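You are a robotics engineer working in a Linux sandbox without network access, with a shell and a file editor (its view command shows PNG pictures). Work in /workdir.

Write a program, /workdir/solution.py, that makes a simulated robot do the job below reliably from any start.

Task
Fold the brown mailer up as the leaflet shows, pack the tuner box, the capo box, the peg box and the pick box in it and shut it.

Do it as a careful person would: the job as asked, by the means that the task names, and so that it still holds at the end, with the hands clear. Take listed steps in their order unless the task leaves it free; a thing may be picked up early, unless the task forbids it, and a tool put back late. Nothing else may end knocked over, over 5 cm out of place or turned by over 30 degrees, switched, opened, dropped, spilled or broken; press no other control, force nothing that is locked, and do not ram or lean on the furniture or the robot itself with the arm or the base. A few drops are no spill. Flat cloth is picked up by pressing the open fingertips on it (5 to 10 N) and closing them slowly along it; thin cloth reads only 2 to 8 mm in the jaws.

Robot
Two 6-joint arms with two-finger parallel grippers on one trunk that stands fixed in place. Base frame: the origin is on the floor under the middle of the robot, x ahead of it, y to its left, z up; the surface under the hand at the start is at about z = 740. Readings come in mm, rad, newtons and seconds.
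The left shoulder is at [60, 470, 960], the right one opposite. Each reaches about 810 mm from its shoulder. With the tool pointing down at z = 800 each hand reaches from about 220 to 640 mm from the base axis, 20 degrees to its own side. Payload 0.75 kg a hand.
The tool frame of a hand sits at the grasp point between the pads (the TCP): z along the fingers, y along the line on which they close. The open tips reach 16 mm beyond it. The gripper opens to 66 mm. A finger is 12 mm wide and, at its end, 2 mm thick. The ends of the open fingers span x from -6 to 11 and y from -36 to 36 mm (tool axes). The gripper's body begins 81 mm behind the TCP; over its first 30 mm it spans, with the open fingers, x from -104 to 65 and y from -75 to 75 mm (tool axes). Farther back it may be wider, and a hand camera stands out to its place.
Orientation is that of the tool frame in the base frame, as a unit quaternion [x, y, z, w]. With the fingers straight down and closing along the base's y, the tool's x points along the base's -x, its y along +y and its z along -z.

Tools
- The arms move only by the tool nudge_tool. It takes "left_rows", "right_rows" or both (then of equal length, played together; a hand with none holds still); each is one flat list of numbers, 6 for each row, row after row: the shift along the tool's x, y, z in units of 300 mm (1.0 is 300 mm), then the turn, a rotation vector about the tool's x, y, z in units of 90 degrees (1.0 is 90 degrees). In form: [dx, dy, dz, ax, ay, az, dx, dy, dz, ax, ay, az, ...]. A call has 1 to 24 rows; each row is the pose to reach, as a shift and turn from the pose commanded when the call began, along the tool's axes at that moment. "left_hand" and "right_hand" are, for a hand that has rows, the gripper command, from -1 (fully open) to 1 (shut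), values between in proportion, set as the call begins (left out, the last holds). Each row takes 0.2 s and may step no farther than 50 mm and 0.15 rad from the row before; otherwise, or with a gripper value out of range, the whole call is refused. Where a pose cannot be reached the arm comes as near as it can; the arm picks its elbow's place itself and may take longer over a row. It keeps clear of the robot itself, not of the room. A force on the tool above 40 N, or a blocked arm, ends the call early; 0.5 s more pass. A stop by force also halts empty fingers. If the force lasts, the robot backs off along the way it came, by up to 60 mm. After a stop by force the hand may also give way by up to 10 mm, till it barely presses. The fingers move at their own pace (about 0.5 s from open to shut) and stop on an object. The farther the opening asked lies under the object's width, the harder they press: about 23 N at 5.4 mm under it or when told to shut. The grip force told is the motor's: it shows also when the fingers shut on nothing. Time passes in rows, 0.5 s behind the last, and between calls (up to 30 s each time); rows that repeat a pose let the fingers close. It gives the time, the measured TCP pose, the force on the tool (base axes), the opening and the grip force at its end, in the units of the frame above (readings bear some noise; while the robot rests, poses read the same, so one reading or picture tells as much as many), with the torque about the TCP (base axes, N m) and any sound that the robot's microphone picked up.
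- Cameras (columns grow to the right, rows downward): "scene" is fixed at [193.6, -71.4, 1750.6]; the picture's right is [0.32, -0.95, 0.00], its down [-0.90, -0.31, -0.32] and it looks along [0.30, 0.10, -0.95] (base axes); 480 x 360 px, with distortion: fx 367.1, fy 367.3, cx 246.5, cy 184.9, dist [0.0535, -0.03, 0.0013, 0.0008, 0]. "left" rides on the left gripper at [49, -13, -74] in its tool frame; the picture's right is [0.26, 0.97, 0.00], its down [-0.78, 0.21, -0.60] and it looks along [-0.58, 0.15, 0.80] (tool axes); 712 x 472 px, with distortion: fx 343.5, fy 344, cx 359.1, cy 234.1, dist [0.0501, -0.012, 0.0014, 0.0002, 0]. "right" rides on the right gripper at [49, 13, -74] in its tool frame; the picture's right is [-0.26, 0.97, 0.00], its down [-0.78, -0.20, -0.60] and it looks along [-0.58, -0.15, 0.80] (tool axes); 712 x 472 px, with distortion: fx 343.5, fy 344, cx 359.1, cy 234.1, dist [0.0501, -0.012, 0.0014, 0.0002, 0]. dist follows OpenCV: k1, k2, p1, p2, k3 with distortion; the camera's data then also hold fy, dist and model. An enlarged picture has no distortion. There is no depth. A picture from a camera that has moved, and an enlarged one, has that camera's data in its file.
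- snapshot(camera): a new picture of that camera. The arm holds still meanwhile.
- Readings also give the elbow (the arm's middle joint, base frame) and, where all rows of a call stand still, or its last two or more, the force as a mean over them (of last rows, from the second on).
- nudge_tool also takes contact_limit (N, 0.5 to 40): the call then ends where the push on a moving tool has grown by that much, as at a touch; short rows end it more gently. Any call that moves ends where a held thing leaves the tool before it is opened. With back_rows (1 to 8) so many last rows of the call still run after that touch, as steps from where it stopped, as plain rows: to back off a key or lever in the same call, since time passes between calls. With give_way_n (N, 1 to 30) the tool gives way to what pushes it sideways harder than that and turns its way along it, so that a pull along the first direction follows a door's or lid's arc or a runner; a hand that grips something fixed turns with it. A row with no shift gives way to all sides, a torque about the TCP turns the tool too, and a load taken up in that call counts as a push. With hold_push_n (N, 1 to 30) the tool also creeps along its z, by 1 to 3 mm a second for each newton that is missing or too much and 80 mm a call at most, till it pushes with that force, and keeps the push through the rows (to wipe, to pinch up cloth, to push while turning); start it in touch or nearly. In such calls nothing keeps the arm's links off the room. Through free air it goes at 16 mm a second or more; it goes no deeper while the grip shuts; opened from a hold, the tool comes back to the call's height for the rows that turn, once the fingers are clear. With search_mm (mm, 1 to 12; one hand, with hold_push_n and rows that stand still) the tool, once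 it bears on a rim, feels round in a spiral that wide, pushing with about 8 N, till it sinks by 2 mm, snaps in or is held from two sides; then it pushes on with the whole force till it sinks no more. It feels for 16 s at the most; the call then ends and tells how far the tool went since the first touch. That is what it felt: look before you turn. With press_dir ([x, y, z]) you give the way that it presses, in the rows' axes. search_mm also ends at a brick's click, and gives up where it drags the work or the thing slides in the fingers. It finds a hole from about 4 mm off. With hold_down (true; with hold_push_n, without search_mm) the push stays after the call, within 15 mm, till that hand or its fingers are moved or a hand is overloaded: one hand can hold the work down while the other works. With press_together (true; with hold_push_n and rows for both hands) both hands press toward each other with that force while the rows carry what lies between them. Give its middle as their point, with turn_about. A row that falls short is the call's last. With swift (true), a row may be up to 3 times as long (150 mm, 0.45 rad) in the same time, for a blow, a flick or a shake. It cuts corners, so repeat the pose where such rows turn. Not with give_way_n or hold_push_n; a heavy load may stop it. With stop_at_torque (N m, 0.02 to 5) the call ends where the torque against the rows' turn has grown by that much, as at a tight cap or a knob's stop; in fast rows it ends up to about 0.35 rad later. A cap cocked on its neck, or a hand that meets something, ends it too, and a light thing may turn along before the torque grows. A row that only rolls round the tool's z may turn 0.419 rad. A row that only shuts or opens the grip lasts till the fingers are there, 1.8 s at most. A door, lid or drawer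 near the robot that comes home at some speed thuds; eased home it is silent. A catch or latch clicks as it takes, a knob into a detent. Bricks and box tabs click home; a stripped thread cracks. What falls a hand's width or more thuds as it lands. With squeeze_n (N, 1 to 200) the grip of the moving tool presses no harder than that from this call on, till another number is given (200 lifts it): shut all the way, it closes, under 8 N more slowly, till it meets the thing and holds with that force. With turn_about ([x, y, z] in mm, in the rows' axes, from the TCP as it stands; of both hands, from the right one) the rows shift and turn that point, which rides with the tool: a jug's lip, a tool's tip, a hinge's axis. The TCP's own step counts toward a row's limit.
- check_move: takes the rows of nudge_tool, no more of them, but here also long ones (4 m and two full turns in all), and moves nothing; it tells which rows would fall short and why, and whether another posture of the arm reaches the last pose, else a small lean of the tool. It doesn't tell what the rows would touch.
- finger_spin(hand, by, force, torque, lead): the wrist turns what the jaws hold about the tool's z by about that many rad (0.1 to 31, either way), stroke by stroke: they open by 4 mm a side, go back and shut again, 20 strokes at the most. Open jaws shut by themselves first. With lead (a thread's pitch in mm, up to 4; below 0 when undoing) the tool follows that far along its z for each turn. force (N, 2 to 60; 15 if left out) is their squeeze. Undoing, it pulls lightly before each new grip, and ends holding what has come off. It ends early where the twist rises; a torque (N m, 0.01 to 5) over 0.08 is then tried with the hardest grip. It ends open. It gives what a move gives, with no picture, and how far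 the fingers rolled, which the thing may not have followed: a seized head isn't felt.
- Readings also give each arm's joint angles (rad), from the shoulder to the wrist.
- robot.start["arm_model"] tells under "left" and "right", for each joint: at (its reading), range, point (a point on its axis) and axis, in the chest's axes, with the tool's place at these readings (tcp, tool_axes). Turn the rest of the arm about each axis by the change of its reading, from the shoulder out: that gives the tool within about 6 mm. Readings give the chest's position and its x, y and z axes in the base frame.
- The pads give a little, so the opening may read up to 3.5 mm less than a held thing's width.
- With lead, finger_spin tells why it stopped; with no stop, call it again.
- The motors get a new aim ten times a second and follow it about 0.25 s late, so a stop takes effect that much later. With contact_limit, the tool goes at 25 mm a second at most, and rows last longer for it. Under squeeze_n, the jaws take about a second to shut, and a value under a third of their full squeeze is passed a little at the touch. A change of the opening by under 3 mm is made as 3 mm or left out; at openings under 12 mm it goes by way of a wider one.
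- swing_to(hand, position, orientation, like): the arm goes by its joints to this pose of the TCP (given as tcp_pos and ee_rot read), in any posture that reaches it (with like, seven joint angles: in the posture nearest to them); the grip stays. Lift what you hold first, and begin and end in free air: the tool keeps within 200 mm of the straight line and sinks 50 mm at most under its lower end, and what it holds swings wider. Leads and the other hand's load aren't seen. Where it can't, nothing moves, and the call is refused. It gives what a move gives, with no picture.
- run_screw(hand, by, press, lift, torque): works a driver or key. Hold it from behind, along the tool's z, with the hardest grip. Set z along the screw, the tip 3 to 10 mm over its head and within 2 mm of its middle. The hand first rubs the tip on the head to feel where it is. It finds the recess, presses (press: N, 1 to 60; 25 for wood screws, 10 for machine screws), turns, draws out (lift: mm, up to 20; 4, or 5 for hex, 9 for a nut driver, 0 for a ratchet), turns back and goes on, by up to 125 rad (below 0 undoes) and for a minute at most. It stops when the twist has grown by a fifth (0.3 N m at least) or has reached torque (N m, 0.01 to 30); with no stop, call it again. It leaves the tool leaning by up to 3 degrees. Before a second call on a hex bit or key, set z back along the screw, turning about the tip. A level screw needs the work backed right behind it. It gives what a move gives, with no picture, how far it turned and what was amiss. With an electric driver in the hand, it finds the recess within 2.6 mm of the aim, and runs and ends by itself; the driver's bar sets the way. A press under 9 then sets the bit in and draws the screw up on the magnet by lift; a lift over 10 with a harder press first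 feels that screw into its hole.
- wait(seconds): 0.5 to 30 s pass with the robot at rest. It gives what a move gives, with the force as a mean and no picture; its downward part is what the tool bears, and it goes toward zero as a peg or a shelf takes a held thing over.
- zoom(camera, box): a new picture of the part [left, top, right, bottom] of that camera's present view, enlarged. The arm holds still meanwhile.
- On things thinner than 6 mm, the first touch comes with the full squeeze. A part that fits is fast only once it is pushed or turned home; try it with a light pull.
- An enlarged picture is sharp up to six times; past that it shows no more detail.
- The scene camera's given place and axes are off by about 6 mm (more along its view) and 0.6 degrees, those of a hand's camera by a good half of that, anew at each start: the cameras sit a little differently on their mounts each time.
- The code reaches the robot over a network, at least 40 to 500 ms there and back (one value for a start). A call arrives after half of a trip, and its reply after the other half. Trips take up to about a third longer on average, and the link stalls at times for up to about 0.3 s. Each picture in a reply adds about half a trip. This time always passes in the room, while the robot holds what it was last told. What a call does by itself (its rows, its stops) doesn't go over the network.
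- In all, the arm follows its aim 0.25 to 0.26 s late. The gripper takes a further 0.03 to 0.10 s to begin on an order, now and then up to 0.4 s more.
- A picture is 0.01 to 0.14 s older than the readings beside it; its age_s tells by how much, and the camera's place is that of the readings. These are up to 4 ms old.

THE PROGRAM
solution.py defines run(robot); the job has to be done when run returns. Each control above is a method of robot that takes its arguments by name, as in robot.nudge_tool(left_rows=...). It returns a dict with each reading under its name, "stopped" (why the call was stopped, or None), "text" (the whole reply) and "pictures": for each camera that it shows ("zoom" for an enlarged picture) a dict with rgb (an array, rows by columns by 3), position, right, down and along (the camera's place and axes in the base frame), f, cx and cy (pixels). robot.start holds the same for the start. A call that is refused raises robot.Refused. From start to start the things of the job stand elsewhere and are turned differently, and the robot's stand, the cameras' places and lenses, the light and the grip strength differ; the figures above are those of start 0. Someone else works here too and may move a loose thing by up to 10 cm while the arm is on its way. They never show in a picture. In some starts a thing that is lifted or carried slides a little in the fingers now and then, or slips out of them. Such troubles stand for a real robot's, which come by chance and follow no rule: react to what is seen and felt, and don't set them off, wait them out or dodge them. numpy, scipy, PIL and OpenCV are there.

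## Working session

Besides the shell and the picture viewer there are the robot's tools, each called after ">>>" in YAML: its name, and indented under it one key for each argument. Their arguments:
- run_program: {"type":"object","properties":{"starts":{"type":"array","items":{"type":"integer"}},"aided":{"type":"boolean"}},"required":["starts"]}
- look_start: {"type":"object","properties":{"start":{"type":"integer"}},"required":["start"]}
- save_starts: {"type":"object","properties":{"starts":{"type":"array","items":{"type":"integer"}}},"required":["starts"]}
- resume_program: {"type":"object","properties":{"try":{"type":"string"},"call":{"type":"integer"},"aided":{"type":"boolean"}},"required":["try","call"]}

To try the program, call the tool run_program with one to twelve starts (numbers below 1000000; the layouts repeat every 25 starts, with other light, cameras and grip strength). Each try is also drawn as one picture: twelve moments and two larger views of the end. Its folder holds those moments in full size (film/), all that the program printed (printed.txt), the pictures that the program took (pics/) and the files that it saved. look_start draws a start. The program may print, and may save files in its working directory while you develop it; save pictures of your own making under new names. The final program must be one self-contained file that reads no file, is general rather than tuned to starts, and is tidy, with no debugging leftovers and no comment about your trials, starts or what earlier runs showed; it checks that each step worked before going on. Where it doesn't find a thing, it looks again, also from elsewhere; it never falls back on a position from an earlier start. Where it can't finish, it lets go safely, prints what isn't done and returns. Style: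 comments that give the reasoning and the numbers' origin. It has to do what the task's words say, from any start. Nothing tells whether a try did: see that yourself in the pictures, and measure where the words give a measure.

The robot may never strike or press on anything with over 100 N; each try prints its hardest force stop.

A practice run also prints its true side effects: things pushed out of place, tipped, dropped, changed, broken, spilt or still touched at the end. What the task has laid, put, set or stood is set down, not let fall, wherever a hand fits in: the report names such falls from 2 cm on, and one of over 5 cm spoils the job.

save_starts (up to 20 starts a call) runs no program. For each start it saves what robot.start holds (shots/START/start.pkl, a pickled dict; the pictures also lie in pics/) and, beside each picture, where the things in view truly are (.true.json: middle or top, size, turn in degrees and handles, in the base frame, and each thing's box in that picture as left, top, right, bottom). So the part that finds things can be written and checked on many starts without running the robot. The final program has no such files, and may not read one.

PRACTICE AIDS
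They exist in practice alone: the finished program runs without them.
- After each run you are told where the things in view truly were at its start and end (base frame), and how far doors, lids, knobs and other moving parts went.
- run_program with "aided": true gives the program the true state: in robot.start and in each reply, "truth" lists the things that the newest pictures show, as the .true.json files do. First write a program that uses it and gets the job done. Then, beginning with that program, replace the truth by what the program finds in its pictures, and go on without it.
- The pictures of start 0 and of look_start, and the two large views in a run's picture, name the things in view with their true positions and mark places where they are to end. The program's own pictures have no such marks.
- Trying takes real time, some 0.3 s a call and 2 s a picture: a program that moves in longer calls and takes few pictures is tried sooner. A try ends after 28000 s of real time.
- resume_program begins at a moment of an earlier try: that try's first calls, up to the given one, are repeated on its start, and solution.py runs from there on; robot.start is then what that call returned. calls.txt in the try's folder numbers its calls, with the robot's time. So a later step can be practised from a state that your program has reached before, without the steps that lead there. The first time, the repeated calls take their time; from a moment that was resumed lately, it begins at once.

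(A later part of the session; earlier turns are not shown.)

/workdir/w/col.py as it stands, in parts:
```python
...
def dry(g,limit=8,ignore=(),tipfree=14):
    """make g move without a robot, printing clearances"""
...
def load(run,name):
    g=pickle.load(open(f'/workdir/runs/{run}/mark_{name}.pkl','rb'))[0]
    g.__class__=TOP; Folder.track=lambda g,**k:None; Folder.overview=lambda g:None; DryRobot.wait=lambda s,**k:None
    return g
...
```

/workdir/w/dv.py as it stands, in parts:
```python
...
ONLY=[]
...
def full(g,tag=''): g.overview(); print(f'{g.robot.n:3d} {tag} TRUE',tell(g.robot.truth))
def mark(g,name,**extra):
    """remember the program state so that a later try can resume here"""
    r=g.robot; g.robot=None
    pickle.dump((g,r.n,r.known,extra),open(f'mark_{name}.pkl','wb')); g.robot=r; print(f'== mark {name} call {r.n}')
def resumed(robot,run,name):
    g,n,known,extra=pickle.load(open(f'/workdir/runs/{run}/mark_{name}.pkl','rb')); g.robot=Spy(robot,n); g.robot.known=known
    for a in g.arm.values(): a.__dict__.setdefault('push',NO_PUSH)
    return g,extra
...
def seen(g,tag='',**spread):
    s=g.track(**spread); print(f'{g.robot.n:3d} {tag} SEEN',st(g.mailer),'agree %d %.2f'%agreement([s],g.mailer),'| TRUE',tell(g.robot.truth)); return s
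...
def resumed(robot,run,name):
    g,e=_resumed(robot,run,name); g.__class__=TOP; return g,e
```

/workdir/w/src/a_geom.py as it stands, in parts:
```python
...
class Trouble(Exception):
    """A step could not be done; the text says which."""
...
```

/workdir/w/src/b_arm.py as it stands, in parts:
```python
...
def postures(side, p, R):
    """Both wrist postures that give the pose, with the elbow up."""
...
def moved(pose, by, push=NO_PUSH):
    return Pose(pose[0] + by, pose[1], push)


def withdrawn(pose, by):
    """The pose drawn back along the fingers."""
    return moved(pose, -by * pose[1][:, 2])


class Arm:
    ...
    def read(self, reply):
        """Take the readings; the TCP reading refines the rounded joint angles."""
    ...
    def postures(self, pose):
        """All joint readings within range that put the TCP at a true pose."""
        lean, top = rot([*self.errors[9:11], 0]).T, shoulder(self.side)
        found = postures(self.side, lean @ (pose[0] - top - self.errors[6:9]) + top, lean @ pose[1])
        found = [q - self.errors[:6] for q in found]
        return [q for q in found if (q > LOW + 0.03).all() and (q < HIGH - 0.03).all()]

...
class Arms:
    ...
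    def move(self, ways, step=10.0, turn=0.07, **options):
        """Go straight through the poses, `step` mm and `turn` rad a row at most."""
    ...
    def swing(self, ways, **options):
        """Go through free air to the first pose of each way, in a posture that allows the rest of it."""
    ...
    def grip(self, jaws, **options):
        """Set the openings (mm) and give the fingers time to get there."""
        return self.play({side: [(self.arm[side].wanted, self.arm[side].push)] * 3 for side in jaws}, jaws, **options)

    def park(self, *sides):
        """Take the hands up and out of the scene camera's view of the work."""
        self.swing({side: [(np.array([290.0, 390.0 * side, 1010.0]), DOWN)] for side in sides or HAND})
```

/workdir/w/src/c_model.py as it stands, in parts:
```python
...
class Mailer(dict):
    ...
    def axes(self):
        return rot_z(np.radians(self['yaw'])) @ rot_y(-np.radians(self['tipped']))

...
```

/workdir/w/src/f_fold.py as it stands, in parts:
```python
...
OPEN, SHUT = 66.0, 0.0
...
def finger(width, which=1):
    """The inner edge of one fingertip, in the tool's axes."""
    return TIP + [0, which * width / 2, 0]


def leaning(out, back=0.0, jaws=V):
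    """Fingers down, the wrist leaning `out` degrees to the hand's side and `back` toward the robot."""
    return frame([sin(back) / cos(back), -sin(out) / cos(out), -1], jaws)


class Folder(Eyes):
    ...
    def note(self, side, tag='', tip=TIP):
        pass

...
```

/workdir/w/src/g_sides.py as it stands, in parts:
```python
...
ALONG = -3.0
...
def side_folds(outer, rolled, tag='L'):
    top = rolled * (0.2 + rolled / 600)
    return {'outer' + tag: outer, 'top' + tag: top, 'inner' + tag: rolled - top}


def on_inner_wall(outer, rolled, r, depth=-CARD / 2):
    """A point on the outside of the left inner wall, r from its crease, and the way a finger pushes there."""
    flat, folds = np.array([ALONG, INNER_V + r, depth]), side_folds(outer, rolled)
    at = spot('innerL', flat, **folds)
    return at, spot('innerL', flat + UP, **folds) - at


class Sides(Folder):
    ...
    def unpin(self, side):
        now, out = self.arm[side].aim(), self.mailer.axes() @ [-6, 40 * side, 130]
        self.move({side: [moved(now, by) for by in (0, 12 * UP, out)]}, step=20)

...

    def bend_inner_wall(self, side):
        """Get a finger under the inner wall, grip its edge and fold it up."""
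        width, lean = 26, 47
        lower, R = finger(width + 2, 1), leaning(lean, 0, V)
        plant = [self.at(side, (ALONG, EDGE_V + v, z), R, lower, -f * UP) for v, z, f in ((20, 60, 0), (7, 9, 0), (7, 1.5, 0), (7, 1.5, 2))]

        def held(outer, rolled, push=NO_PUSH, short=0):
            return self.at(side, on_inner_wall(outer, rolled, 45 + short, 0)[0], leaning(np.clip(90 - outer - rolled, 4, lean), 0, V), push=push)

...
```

```bash
cd /workdir; ls runs | tail -3; head -24 runs/044_start12/printed.txt | cut -c1-220
```

```text
042_start12
043_start12
044_start12
182 behind wall l tip [102.3  77.3  39.8] lag [1.7 0.7 0.2] F [ 5. -3. -1.] w 0.0 sq 5.6 back=72 bEL=74 bER=76 front=67 fEL=78 wingL=2 @369,-4,-4
183 stood l tip [61.9 82.6 38.7] lag [-2.9 -4.6  1.3] F [ 6. -1. -2.] w 0.0 sq 5.8 back=92 bEL=74 bER=76 front=67 fEL=78 inL=11 wingL=1 @366,-2,-1
186 behind wall l tip [-95.5  74.5  40.1] lag [ 0.5  1.5 -0.1] F [ 0. -1.  0.] w 0.0 sq 5.7 back=86 bEL=74 bER=76 front=67 fEL=78 @366,-2,-1
187 stood l tip [-63.2  78.1  40.1] lag [-1.8 -2.1 -0.1] F [-3.  2.  1.] w 0.0 sq 5.4 back=86 bEL=74 bER=76 front=92 fEL=78 inL=11 @366,-2,-1
189  TRUE back=86 bEL=74 bER=76 front=78 fEL=78 inL=11 @366,-2,-1
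== mark stood call 189
192 planted l tip [ -5.4 219.4   1.2] lag [ 2.4 -1.1  0.3] F [-5.  1.  6.] w 24.8 sq 0.0 back=86 bEL=74 bER=76 front=78 fEL=78 inL=11 @366,-2,-1
193 dragged r tip [-15.4 -11.7   3.2] lag [ 1.4 -1.3 -0.2] F [2. 4. 9.] w 0.0 sq 16.8 back=84 bEL=74 bER=76 front=77 fEL=78 inL=11 @367,14,-2
194 under l tip [ -3.4 194.4  24.9] lag [ 0.4  2.1 -0.2] F [ 1.  1. -2.] w 26.0 sq 0.1 back=84 bEL=74 bER=76 front=77 fEL=78 inL=16 outL=8 topL=3 @367,14,-2
195 gripped l tip [ -4.5 183.4  35.6] lag [ 1.5  3.6 -0.6] F [-2.  0.  0.] w 2.1 sq 21.0 back=84 bEL=74 bER=76 front=77 fEL=78 inL=26 outL=7 topL=9 @366,14,-2
196 bent l tip [ -6.4 174.9  51.4] lag [ 3.4  6.5 -0.6] F [ 1. -0. -0.] w 2.0 sq 21.4 back=84 bEL=74 bER=76 front=77 fEL=78 inL=27 outL=16 topL=11 wingL=1 @366,14,-1
197 bent l tip [ -7.  164.5  58.4] lag [4.  4.3 1. ] F [ 0.  1. -1.] w 2.1 sq 21.1 back=84 bEL=74 bER=76 front=77 fEL=78 inL=38 outL=18 topL=15 wingL=1 @366,14,-1
198 bent l tip [ -6.9 154.   61.6] lag [3.9 2.9 0.6] F [-3.  5. -1.] w 2.1 sq 21.2 back=84 bEL=74 bER=76 front=77 fEL=78 inL=53 outL=18 topL=14 wingL=1 @366,14,-1
199 bent l tip [ -3.5 148.5  60.3] lag [ 0.5 -3.9  1.7] F [-4. 10.  0.] w 2.7 sq 21.2 back=84 bEL=74 bER=76 front=77 fEL=78 inL=59 outL=17 topL=14 wingL=1 @367,11,-2
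203 let go l tip [ -2.6 195.   98.6] lag [-0.4 -0.6  0.5] F [ 2. -1. -2.] w 30.1 sq 0.1 back=84 bER=76 front=77 fEL=78 inL=32 outL=6 topL=1 wingL=1 @366,12,-1
204  TRUE back=84 bER=76 front=77 fEL=78 inL=32 outL=6 topL=1 wingL=1 @366,12,-1
== mark bent call 204
207 behind l tip [ -3.7 212.6  35.5] lag [ 0.7 -0.6  0.5] F [ 2. -1. -1.] w 56.1 sq 0.0 back=84 bEL=74 bER=76 front=77 fEL=78 inL=32 outL=5 topL=1 @366,12,-1
208 roll l tip [ -3.4 161.6  58.8] lag [ 0.4  5.  -3.1] F [ 1. -1. -0.] w 55.9 sq 0.1 back=84 bEL=74 bER=76 front=77 fEL=78 inL=70 outL=4 topL=10 wingL=1 @366,12,-1
209 roll l tip [ -3.7 137.7  79.1] lag [ 0.7  4.5 -1.6] F [ 1. -0. -1.] w 55.9 sq 0.1 back=84 bEL=74 bER=76 front=77 fEL=78 inL=70 outL=23 topL=11 wingL=1 @366,12,-1
210 roll l tip [ -4.9 109.8  88.7] lag [1.9 2.2 0.5] F [ 1.  1. -1.] w 55.9 sq 0.0 back=82 bEL=76 bER=76 front=77 fEL=78 inL=73 outL=41 topL=11 wingL=1 @366,12,-1
211 roll l tip [-5.2 82.8 87.8] lag [2.2 1.6 2. ] F [ 1.  1. -0.] w 56.0 sq 0.0 back=79 bEL=80 bER=76 front=77 fEL=78 inL=78 outL=56 topL=11 wingL=1 @366,12,-1
212 roll l tip [-5.2 65.9 80.9] lag [ 2.2 -0.6  2.2] F [-2.  5.  0.] w 56.0 sq 0.1 back=78 bEL=82 bER=76 front=75 fEL=82 inL=83 outL=66 topL=11 wingL=1 @366,12,-1
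213 roll l tip [-5.  59.9 70.6] lag [ 2.  -2.5  2. ] F [-3.  3.  0.] w 56.0 sq 0.1 back=78 bEL=83 bER=76 front=75 fEL=82 inL=94 outL=68 topL=10 wingL=1 @366,12,-1
```

View /workdir/runs/044_start12/film.png

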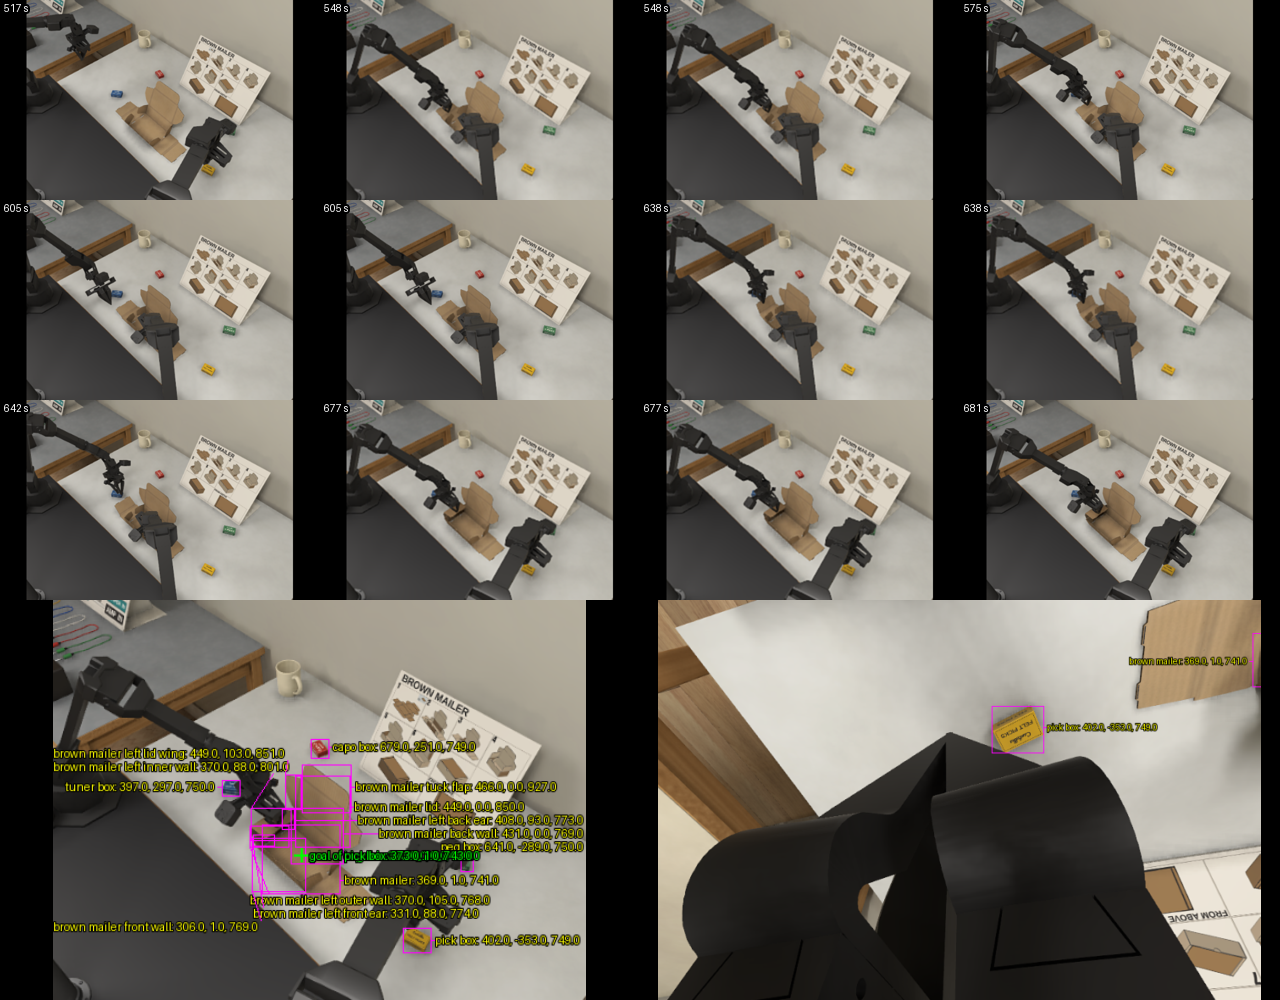

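```bash
cd /workdir/w; cat > t2.py <<'E'
from col import *
np.set_printoptions(precision=2)
g=load('043_start12','creased'); g.mailer.update(y=12)
for back in (-10,0,9,18):
  print('back',back)
  for lean,v,z in ((47,215,5),(45,180,70),(40,130,90),(30,90,85),(25,70,55),(15,80,25),(0,90,15)):
    p=g.at(LEFT,(-3,v,z),leaning(lean,back,-V))
    print('  ',lean,[q[3:] for q in postures(LEFT,p.p,p.R)])
E
python t2.py
```

```text
back -10
   47 [array([1.33, 0.86, 2.32]), array([-1.82, -0.86, -0.82])]
   45 [array([1.19, 0.85, 2.64]), array([-1.95, -0.85, -0.5 ])]
   40 [array([1.03, 0.8 , 2.97]), array([-2.11, -0.8 , -0.18])]
   30 [array([ 0.73,  0.81, -2.92]), array([-2.41, -0.81,  0.22])]
   25 [array([ 0.62,  0.8 , -2.79]), array([-2.53, -0.8 ,  0.36])]
   15 [array([ 0.4 ,  0.87, -2.61]), array([-2.74, -0.87,  0.53])]
   0 [array([ 0.15,  1.09, -2.38]), array([-3.  , -1.09,  0.76])]
back 0
   47 [array([1.54, 0.78, 2.01]), array([-1.6 , -0.78, -1.13])]
   45 [array([1.37, 0.73, 2.38]), array([-1.78, -0.73, -0.76])]
   40 [array([1.16, 0.63, 2.76]), array([-1.98, -0.63, -0.38])]
   30 [array([ 0.73,  0.6 , -2.98]), array([-2.41, -0.6 ,  0.16])]
   25 [array([ 0.57,  0.59, -2.8 ]), array([-2.57, -0.59,  0.35])]
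   15 [array([ 0.29,  0.65, -2.53]), array([-2.85, -0.65,  0.61])]
   0 [array([-0.  ,  0.91, -2.25]), array([-3.14, -0.91,  0.89])]
back 9
   47 [array([1.78, 0.74, 1.7 ]), array([-1.36, -0.74, -1.45])]
   45 [array([1.58, 0.63, 2.1 ]), array([-1.56, -0.63, -1.04])]
   40 [array([1.34, 0.48, 2.52]), array([-1.8 , -0.48, -0.62])]
   30 [array([ 0.71,  0.41, -3.02]), array([-2.43, -0.41,  0.12])]
   25 [array([ 0.47,  0.39, -2.73]), array([-2.68, -0.39,  0.41])]
   15 [array([ 0.1 ,  0.48, -2.35]), array([-3.04, -0.48,  0.79])]
   0 [array([-0.18,  0.77, -2.06]), array([ 2.96, -0.77,  1.08])]
back 18
   47 [array([2.05, 0.74, 1.36]), array([-1.09, -0.74, -1.78])]
   45 [array([1.88, 0.56, 1.74]), array([-1.26, -0.56, -1.4 ])]
   40 [array([1.68, 0.35, 2.14]), array([-1.46, -0.35, -1.01])]
   30 [array([ 0.63,  0.21, -2.96]), array([-2.52, -0.21,  0.18])]
   25 [array([ 0.13,  0.21, -2.42]), array([-3.01, -0.21,  0.72])]
   15 [array([-0.3 ,  0.34, -1.96]), array([ 2.84, -0.34,  1.18])]
   0 [array([-0.44,  0.66, -1.8 ]), array([ 2.7 , -0.66,  1.35])]
```

```bash
cd /workdir/w; python - <<'E'
s=open('src/g_sides.py').read()
i=s.index("    def bend_inner_wall")
s=s[:i]+'''    def raise_side(self, side):
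        """Get a finger under the inner wall, grip its edge and raise the whole side by it."""
        width, lean = 26, 47
        lower, R = finger(width + 2, 1), leaning(lean, 0, V)
        plant = [self.at(side, (ALONG, EDGE_V + v, z), R, lower, -f * UP) for v, z, f in ((20, 60, 0), (7, 9, 0), (7, 1.5, 0), (7, 1.5, 2))]

        def held(outer, rolled, push=NO_PUSH, short=0):
            return self.at(side, on_inner_wall(outer, rolled, 45 + short, 0)[0], leaning(min(90 - outer - rolled, lean), 0, V), push=push)

        folds = ((20, 26), (38, 26), (55, 26), (66, 26))
        self.swing({side: plant + [held(*f) for f in folds]}, jaws={side: width})
        self.move({side: plant[1:]})
        self.note(side, 'planted', lower)
        over, pinned = self.mailer.axes() @ V * side, self.arm[-side].aim()
        self.move({-side: [moved(pinned, by * over, pinned.push + f * over) for by, f in ((0, 5), (16, 5), (15, 0))]}, step=4)
        self.note(-side, 'dragged')
        self.mailer['x'] += 16 * over[0]
        self.mailer['y'] += 16 * over[1]
        self.mailer.update(side_folds(6, 18, TAG[side]))
        self.move({side: [moved(plant[-1], 3 * UP, 2 * UP - over), self.at(side, on_inner_wall(6, 18, 43)[0], R, lower, UP - V)]}, step=6)
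        self.note(side, 'under', lower)
        self.mailer.update(side_folds(8, 28, TAG[side]))
        self.grip({side: SHUT}, squeeze_n=200)
        self.note(side, 'gripped')
        for f in folds:
            self.mailer.update(side_folds(*f, TAG[side]))
            self.move({side: [held(*f, 2 * on_inner_wall(*f, 45)[1])]}, step=8)
            self.note(side, 'raised')
        self.robot.wait(seconds=3)
        self.mailer.update(side_folds(35, 15, TAG[side]))
        self.move({side: [held(50, 20), held(38, 16)]})
        self.grip({side: 30})
        self.move({side: [held(38, 16, short=50)]}, step=15)
        self.note(side, 'let go')

    def roll_side(self, side):
        def stage(outer, rolled, r, lean, gap, push=2.5):
            """The inner fingertip on the inner wall, the outer one `gap` off the outer wall."""
            at, normal = on_inner_wall(outer, rolled, r)
            width = min((OUTER_V + CARD / 2 + gap - at[1]) / cos(lean) - 2, 58)
            return self.at(side, at, leaning(lean, 9, -V), finger(width + 2, 1), push * normal), width

        sweep = [(*folds, 44, 26, 99) for folds in ((24, 10), (40, 22), (57, 26), (74, 28), (87, 32), (90, 46), (90, 62), (90, 80))]
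        behind = stage(*sweep[0], 0)[0]
        self.swing({side: [withdrawn(behind, 70), behind] + [stage(*s)[0] for s in sweep] + [self.at(side, (ALONG, 90, 12), leaning(-4, 9, -V))]}, jaws={side: 58})
        self.move({side: [behind]}, step=14)
        self.note(side, 'behind', finger(60, 1))
        for s in sweep[1:]:
            self.mailer.update(side_folds(*s[:2], TAG[side]))
            self.move({side: [stage(*s)[0]]}, step=8)
            self.note(side, 'roll', finger(60, 1))
        for s in ((90, 95, 42, 25, 1), (90, 112, 41, 21, 0), (90, 130, 40, 16, 0), None, (90, 148, 41, 7, 0), (90, 163, 42, 1, 0)):
            if s is None:
                self.unpin(-side)
                self.park(-side)
                continue
            pose, width = stage(*s)
            self.mailer.update(side_folds(*s[:2], TAG[side]))
            self.move({side: [pose]}, step=5, jaws={side: width}, squeeze_n=200)
            self.note(side, 'pinch', finger(width + 2, 1))
            if self.arm[side].pose()[0][2] > pose.p[2] + 8:
                raise Trouble('jam')
        self.mailer.update(side_folds(90, 180, TAG[side]))
        R = leaning(-1, 9, -V)
        self.move({side: [self.at(side, (ALONG, 90, 14), R)]}, step=4, jaws={side: SHUT})
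        self.grip({side: SHUT})
        self.note(side, 'shut')
        self.grip({side: 40})
        self.note(side, 'opened')
        self.move({side: [self.at(side, (-15, 90, 100), leaning(0, 9, -V))]}, step=14)
        self.note(side, 'off')
'''
open('src/g_sides.py','w').write(s)
E
cat > t1.py <<'E'
from col import *
g=dry(load('044_start12','stood'),ignore=('floor','table'),tipfree=12,limit=7); g.mailer.update(lid=0,frontearL=80,frontearR=80,backearL=80,backearR=80)
g.raise_side(LEFT); g.roll_side(LEFT); g.park(LEFT)
E
python t1.py
```

```text
raise_side:124 n=26   q4=0.02 
raise_side:125 n=8    
raise_side:128 n=6    
raise_side:133 n=5 Lf+/innerL:6@2   
raise_side:136 n=3 Lf+/innerL:-3@0 Lf-/innerL:2@0   
raise_side:140 n=3 Lf-/innerL:-1@0   
raise_side:140 n=5 Lf-/innerL:3@2   
raise_side:140 n=5 Lf-/innerL:3@2   
raise_side:140 n=3 Lf-/innerL:4@0   
raise_side:144 n=10    
raise_side:145 n=3    
raise_side:146 n=4    Traceback (most recent call last):
  File "/workdir/w/t1.py", line 3, in <module>
    g.raise_side(LEFT); g.roll_side(LEFT); g.park(LEFT)
                        ~~~~~~~~~~~^^^^^^
  File "/workdir/w/src/g_sides.py", line 158, in roll_side
    self.swing({side: [withdrawn(behind, 70), behind] + [stage(*s)[0] for s in sweep] + [self.at(side, (ALONG, 90, 12), leaning(-4, 9, -V))]}, jaws={side: 58})
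    ~~~~~~~~~~^^^^^^^^^^^^^^^^^^^^^^^^^^^^^^^^^^^^^^^^^^^^^^^^^^^^^^^^^^^^^^^^^^^^^^^^^^^^^^^^^^^^^^^^^^^^^^^^^^^^^^^^^^^^^^^^^^^^^^^^^^^^^^^^^^^^^^^^^^^^^^^^^
  File "/workdir/w/src/b_arm.py", line 242, in swing
    goals = {side: self.arm[side].posture_for(way) for side, way in ways.items()}
                   ~~~~~~~~~~~~~~~~~~~~~~~~~~^^^^^
  File "/workdir/w/src/b_arm.py", line 174, in posture_for
    raise Trouble('the %s hand cannot work at %s' % (self.name, np.round(way[0][0])))
a_geom.Trouble: the left hand cannot work at [344. 247. 866.]
```

```bash
cd /workdir/w; cat > t2.py <<'E'
from col import *
np.set_printoptions(precision=2)
g=load('043_start12','creased'); g.mailer.update(y=12)
for v,z in ((250,130),(200,50),(160,80),(120,95),(80,95),(70,60)):
    print(v,z,[ '%d:%s'%(lean,postures(LEFT,*g.at(LEFT,(-3,v,z),leaning(lean,9,-V))[:2])[0][3:]) for lean in (10,15,20,25)])
E
python t2.py
```

```text
250 130 ['10:[ 0.09  0.71 -2.64]', '15:[ 0.24  0.66 -2.81]', '20:[ 0.41  0.63 -3.  ]', '25:[0.59 0.62 3.08]']
200 50 ['10:[ 0.07  0.48 -2.51]', '15:[ 0.28  0.41 -2.75]', '20:[ 0.56  0.37 -3.06]', '25:[0.89 0.37 2.87]']
160 80 ['10:[ 0.02  0.61 -2.39]', '15:[ 0.17  0.53 -2.55]', '20:[ 0.37  0.46 -2.77]', '25:[ 0.63  0.42 -3.05]']
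120 95 ['10:[-0.01  0.71 -2.3 ]', '15:[ 0.11  0.61 -2.42]', '20:[ 0.27  0.53 -2.59]', '25:[ 0.48  0.47 -2.82]']
80 95 ['10:[-0.03  0.76 -2.22]', '15:[ 0.07  0.66 -2.33]', '20:[ 0.21  0.57 -2.47]', '25:[ 0.39  0.49 -2.66]']
70 60 ['10:[-0.03  0.69 -2.2 ]', '15:[ 0.07  0.58 -2.32]', '20:[ 0.23  0.48 -2.48]', '25:[ 0.45  0.4  -2.72]']
```

```bash
cd /workdir/w; python - <<'E'
s=open('src/g_sides.py').read()
s=s.replace("""sweep = [(*folds, 44, 26, 99) for folds in ((24, 10), (40, 22), (57, 26), (74, 28), (87, 32), (90, 46), (90, 62), (90, 80))]""",
"""sweep = [(outer, rolled, 44, min(8 + outer / 5, 25), 99)
                 for outer, rolled in ((22, 8), (40, 22), (57, 26), (74, 28), (87, 32), (90, 46), (90, 62), (90, 80))]""")
open('src/g_sides.py','w').write(s)
E
python t1.py | tail -22
```

```text
raise_side:146 n=4    
roll_side:159 n=30    
roll_side:160 n=6 Lf+/innerL:-1@5   
roll_side:164 n=5 Lf+/innerL:-5@0   
roll_side:164 n=3 Lf+/innerL:3@2   
roll_side:164 n=5    
roll_side:164 n=4    
roll_side:164 n=3    
roll_side:164 n=2    
roll_side:164 n=2    
roll_side:173 n=3    
roll_side:173 n=2 Lf-/frontearL:-1@1 Lf-/backearL:4@1 Lf-/outerL:5@0   
roll_side:173 n=2 Lf-/frontearL:-3@0 Lf-/backearL:1@0 Lf-/outerL:2@0   
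unpin:39 n=10 Lf-/frontearL:-2@0 Lf-/backearL:1@0 Lf-/outerL:4@0   
roll_side:169 n=29 Lf-/frontearL:-2@0 Lf-/backearL:1@0 Lf-/outerL:4@0   
roll_side:173 n=3 Lf-/frontearL:-5@0 Lf-/outerL:0@0 Lf-/backearL:1@0 Lf-/topL:5@0 Lf+/innerL:5@2   
roll_side:173 n=2 Lf-/frontearL:-6@0 Lf-/outerL:-1@0 Lf-/backearL:1@1 Lf-/topL:2@0 Lf+/innerL:4@1   
roll_side:179 n=3 Lf-/frontearL:-8@2 Lf-/outerL:-7@0 Lf-/topL:-5@0 Lf+/innerL:-4@2 Lf-/innerL:-1@0 Lf+/topL:-0@2   
roll_side:180 n=3 Lf-/frontearL:-8@0 Lf-/outerL:-4@0 Lf+/innerL:-4@0 Lf-/topL:-2@0 Lf+/topL:-0@0 Lf-/backearL:1@0   
roll_side:182 n=3    
roll_side:184 n=7    
<module>:3 n=29    
```

```bash
cd /workdir/w; python - <<'E'
s=open('src/g_sides.py').read()
s=s.replace("((22, 8), (40, 22),","((40, 22),").replace("behind = stage(*sweep[0], 0)[0]","behind = self.at(side, (ALONG, 210, 45), leaning(13, 9, -V), finger(60, 1))").replace("for s in sweep[1:]:","for s in sweep:")
open('src/g_sides.py','w').write(s)
E
python t1.py | sed -n 13,18p; cat > ../solution.py <<'E'
import sys
sys.path.insert(0,'/workdir/w')
from col import *
def run(robot):
    g,_=resumed(robot,'044_start12','stood'); ONLY.extend('back front backearL frontearL innerL outerL topL'.split())
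    g.raise_side(LEFT); full(g); mark(g,'raised'); g.roll_side(LEFT); g.park(); seen(g); full(g); mark(g,'left')
E
```

```text
roll_side:159 n=30    
roll_side:160 n=6    
roll_side:164 n=9 Lf+/innerL:-2@6   
roll_side:164 n=3 Lf+/innerL:3@2   
roll_side:164 n=5    
roll_side:164 n=4    
```

>>> resume_program:
  try: "runs/044_start12"
  call: 189
  aided: true

```text
start 12: the program crashed; ended at 689 s after 33 calls; force stops 0; side effects: starter box left side is still touched; starter box left inner is still touched; picture: runs/045_start12/film.png
truly, at the start (base frame, mm): brown mailer middle [364.0, 46.0, 741.0], turned -64.0 degrees; tuner box middle [396.0, 298.0, 750.0], turned -52.0 degrees; brown mailer inside top [368.0, 48.0, 743.0], turned -64.0 degrees; capo box middle [679.0, 251.0, 749.0], turned -105.0 degrees; peg box middle [641.0, -289.0, 750.0], turned -62.0 degrees; pick box middle [402.0, -353.0, 749.0], turned -76.0 degrees; brown mailer right front ear middle [339.0, -92.0, 741.0], turned to -0.0 degrees (shut 90.0, open 0.0); brown mailer right inner wall middle [444.0, -120.0, 741.0], turned to 0.0 degrees (shut 90.0, open 0.0); brown mailer right wall top middle [431.0, -92.0, 741.0], turned to 0.0 degrees (shut 90.0, open 0.0); brown mailer right outer wall middle [417.0, -64.0, 741.0], turned to -0.0 degrees (shut 90.0, open 0.0); brown mailer right back ear middle [488.0, -21.0, 741.0], turned to 0.0 degrees (shut 90.0, open 0.0); brown mailer left outer wall middle [311.0, 156.0, 741.0], turned to -0.0 degrees (shut 90.0, open 0.0); brown mailer left wall top middle [297.0, 185.0, 741.0], turned to 0.0 degrees (shut 90.0, open 0.0); brown mailer front wall middle [289.0, 10.0, 741.0], turned to 0.0 degrees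 (shut 90.0, open 0.0); brown mailer left back ear middle [389.0, 185.0, 741.0], turned to 0.0 degrees (shut 90.0, open 0.0); brown mailer left front ear middle [240.0, 114.0, 741.0], turned to -0.0 degrees (shut 90.0, open 0.0)
truly, at the end (base frame, mm): brown mailer middle [365.0, 15.0, 741.0], turned -91.0 degrees; tuner box middle [396.0, 297.0, 750.0], turned -52.0 degrees; brown mailer inside top [369.0, 15.0, 743.0], turned -91.0 degrees; capo box middle [679.0, 251.0, 749.0], turned -105.0 degrees; peg box middle [641.0, -289.0, 750.0], turned -62.0 degrees; pick box middle [402.0, -353.0, 749.0], turned -76.0 degrees; brown mailer left inner wall middle [367.0, 91.0, 779.0], turned to 110.6 degrees (shut 90.0, open 0.0); brown mailer left outer wall middle [367.0, 109.0, 770.0], turned to 89.3 degrees (shut 90.0, open 0.0); brown mailer left wall top middle [367.0, 107.0, 801.0], turned to 41.3 degrees (shut 90.0, open 0.0); brown mailer left front ear middle [328.0, 106.0, 774.0], turned to 89.3 degrees (shut 90.0, open 0.0); brown mailer left back ear middle [405.0, 104.0, 774.0], turned to 89.3 degrees (shut 90.0, open 0.0); brown mailer front wall middle [302.0, 17.0, 769.0], turned to 75.3 degrees (shut 90.0, open 0.0); brown mailer back wall middle [427.0, 14.0, 769.0], turned to 76.4 degrees (shut 90.0, open 0.0); brown mailer left lid wing middle [449.0, 116.0, 850.0], turned to 1.3 degrees (shut 90.0, open 0.0); brown mailer lid middle [447.0, 13.0, 849.0], turned to -0.3 degrees (shut 90.0, open 0.0); brown mailer right front ear middle [324.0, -79.0, 774.0], turned to 78.8 degrees (shut 90.0, open 0.0)
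truly, parts that move: brown mailer right front ear turns from 90 (shut) to 0 (open) degrees: -0 at the start, -0 to 79 on the way, 78.8 at the end; brown mailer right inner wall turns from 90 (shut) to 0 (open) degrees: 0 at the start, -0.1 to 0 on the way, -0.1 at the end; brown mailer right wall top turns from 90 (shut) to 0 (open) degrees: 0 at the start, 0 to 0 on the way, 0 at the end; brown mailer right outer wall turns from 90 (shut) to 0 (open) degrees: -0 at the start, -0 to 0.9 on the way, 0.8 at the end; brown mailer right back ear turns from 90 (shut) to 0 (open) degrees: 0 at the start, 0 to 0 on the way, 0 at the end; brown mailer left outer wall turns from 90 (shut) to 0 (open) degrees: -0 at the start, -0 to 92 on the way, 89.3 at the end; brown mailer left wall top turns from 90 (shut) to 0 (open) degrees: 0 at the start, -0.6 to 55.1 on the way, 41.3 at the end; brown mailer front wall turns from 90 (shut) to 0 (open) degrees: 0 at the start, 0 to 92.4 on the way, 75.3 at the end
207 behind l tip [ -5.2 211.   44.2] lag [ 2.2 -1.   0.8] F [-3.  1.  0.] w 58.0 sq 0.0 back=78 bEL=74 front=75 fEL=78 inL=12 outL=37 @365,14,-1
208 roll l tip [ -4.7 145.2  87.3] lag [ 1.1  4.7 -2.4] F [-1.  0. -1.] w 58.0 sq 0.0 back=76 bEL=78 front=75 fEL=78 inL=17 outL=56 topL=4 @365,14,-1
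209 roll l tip [ -5.4 130.  100.2] lag [ 2.4  4.2 -1.4] F [-0.  1. -2.] w 58.0 sq 0.1 back=76 bEL=80 front=74 fEL=79 inL=17 outL=62 topL=4 @365,14,-1
210 roll l tip [ -6.4  99.3 106.4] lag [ 3.4  3.1 -0.1] F [ 1.  2. -1.] w 58.0 sq 0.0 back=76 bEL=85 front=74 fEL=85 inL=19 outL=77 topL=6 @365,14,-1
211 roll l tip [ -6.9  73.8 102.6] lag [3.9 1.9 1.7] F [-0.  2.  0.] w 58.0 sq 0.1 back=76 bEL=90 front=74 fEL=90 inL=20 outL=90 topL=7 @365,14,-1
212 roll l tip [-6.9 60.2 95.1] lag [3.9 1.  1.6] F [-4.  5. -0.] w 58.0 sq 0.1 back=76 bEL=97 front=74 fEL=96 inL=30 outL=92 topL=14 @365,14,-1
213 roll l tip [-7.  52.4 85.9] lag [4.  0.7 1. ] F [-4.  3.  1.] w 58.2 sq 0.1 back=76 bEL=97 front=74 fEL=96 inL=35 outL=92 topL=25 @365,14,-1
214 roll l tip [-7.1 47.2 72.5] lag [4.1 0.1 1.1] F [-1.  1.  2.] w 58.2 sq 0.1 back=76 bEL=95 front=74 fEL=96 inL=41 outL=91 topL=39 @365,14,-1
215 pinch l tip [-6.8 49.  58.5] lag [ 3.8 -1.3  3.4] F [-1.  0.  1.] w 51.7 sq 1.6 back=76 bEL=91 front=74 fEL=93 inL=49 outL=89 topL=53 @365,14,-1
216 pinch l tip [-5.2 52.8 46.7] lag [ 2.2 -2.6  2.7] F [-3.  2.  1.] w 45.9 sq 0.8 back=76 bEL=89 front=74 fEL=88 inL=66 outL=87 topL=55 @365,14,-1
217 pinch l tip [-3.9 57.4 38.4] lag [ 0.9 -1.  -0.5] F [ 1. -4.  2.] w 38.4 sq 1.5 back=76 bEL=89 front=74 fEL=89 inL=87 outL=88 topL=48 @365,14,-1
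221 pinch l tip [-1.7 64.3 31.6] lag [-1.3  0.  -4.3] F [-0. -2.  7.] w 30.1 sq 4.5 back=76 bEL=89 front=75 fEL=89 inL=103 outL=89 topL=43 @365,15,-1
222 pinch l tip [-1.2 70.3 28.7] lag [-1.8  2.8 -8.4] F [-2.  0.  7.] w 25.9 sq 19.4 back=76 bEL=89 front=75 fEL=89 inL=110 outL=89 topL=41 @365,15,-1
Traceback (most recent call last):
  File "solution.py", line 6, in run
    g.raise_side(LEFT); full(g); mark(g,'raised'); g.roll_side(LEFT); g.park(); seen(g); full(g); mark(g,'left')
                                                   ~~~~~~~~~~~^^^^^^
  File "/workdir/w/src/g_sides.py", line 176, in roll_side
    raise Trouble('jam')
a_geom.Trouble: jam
```

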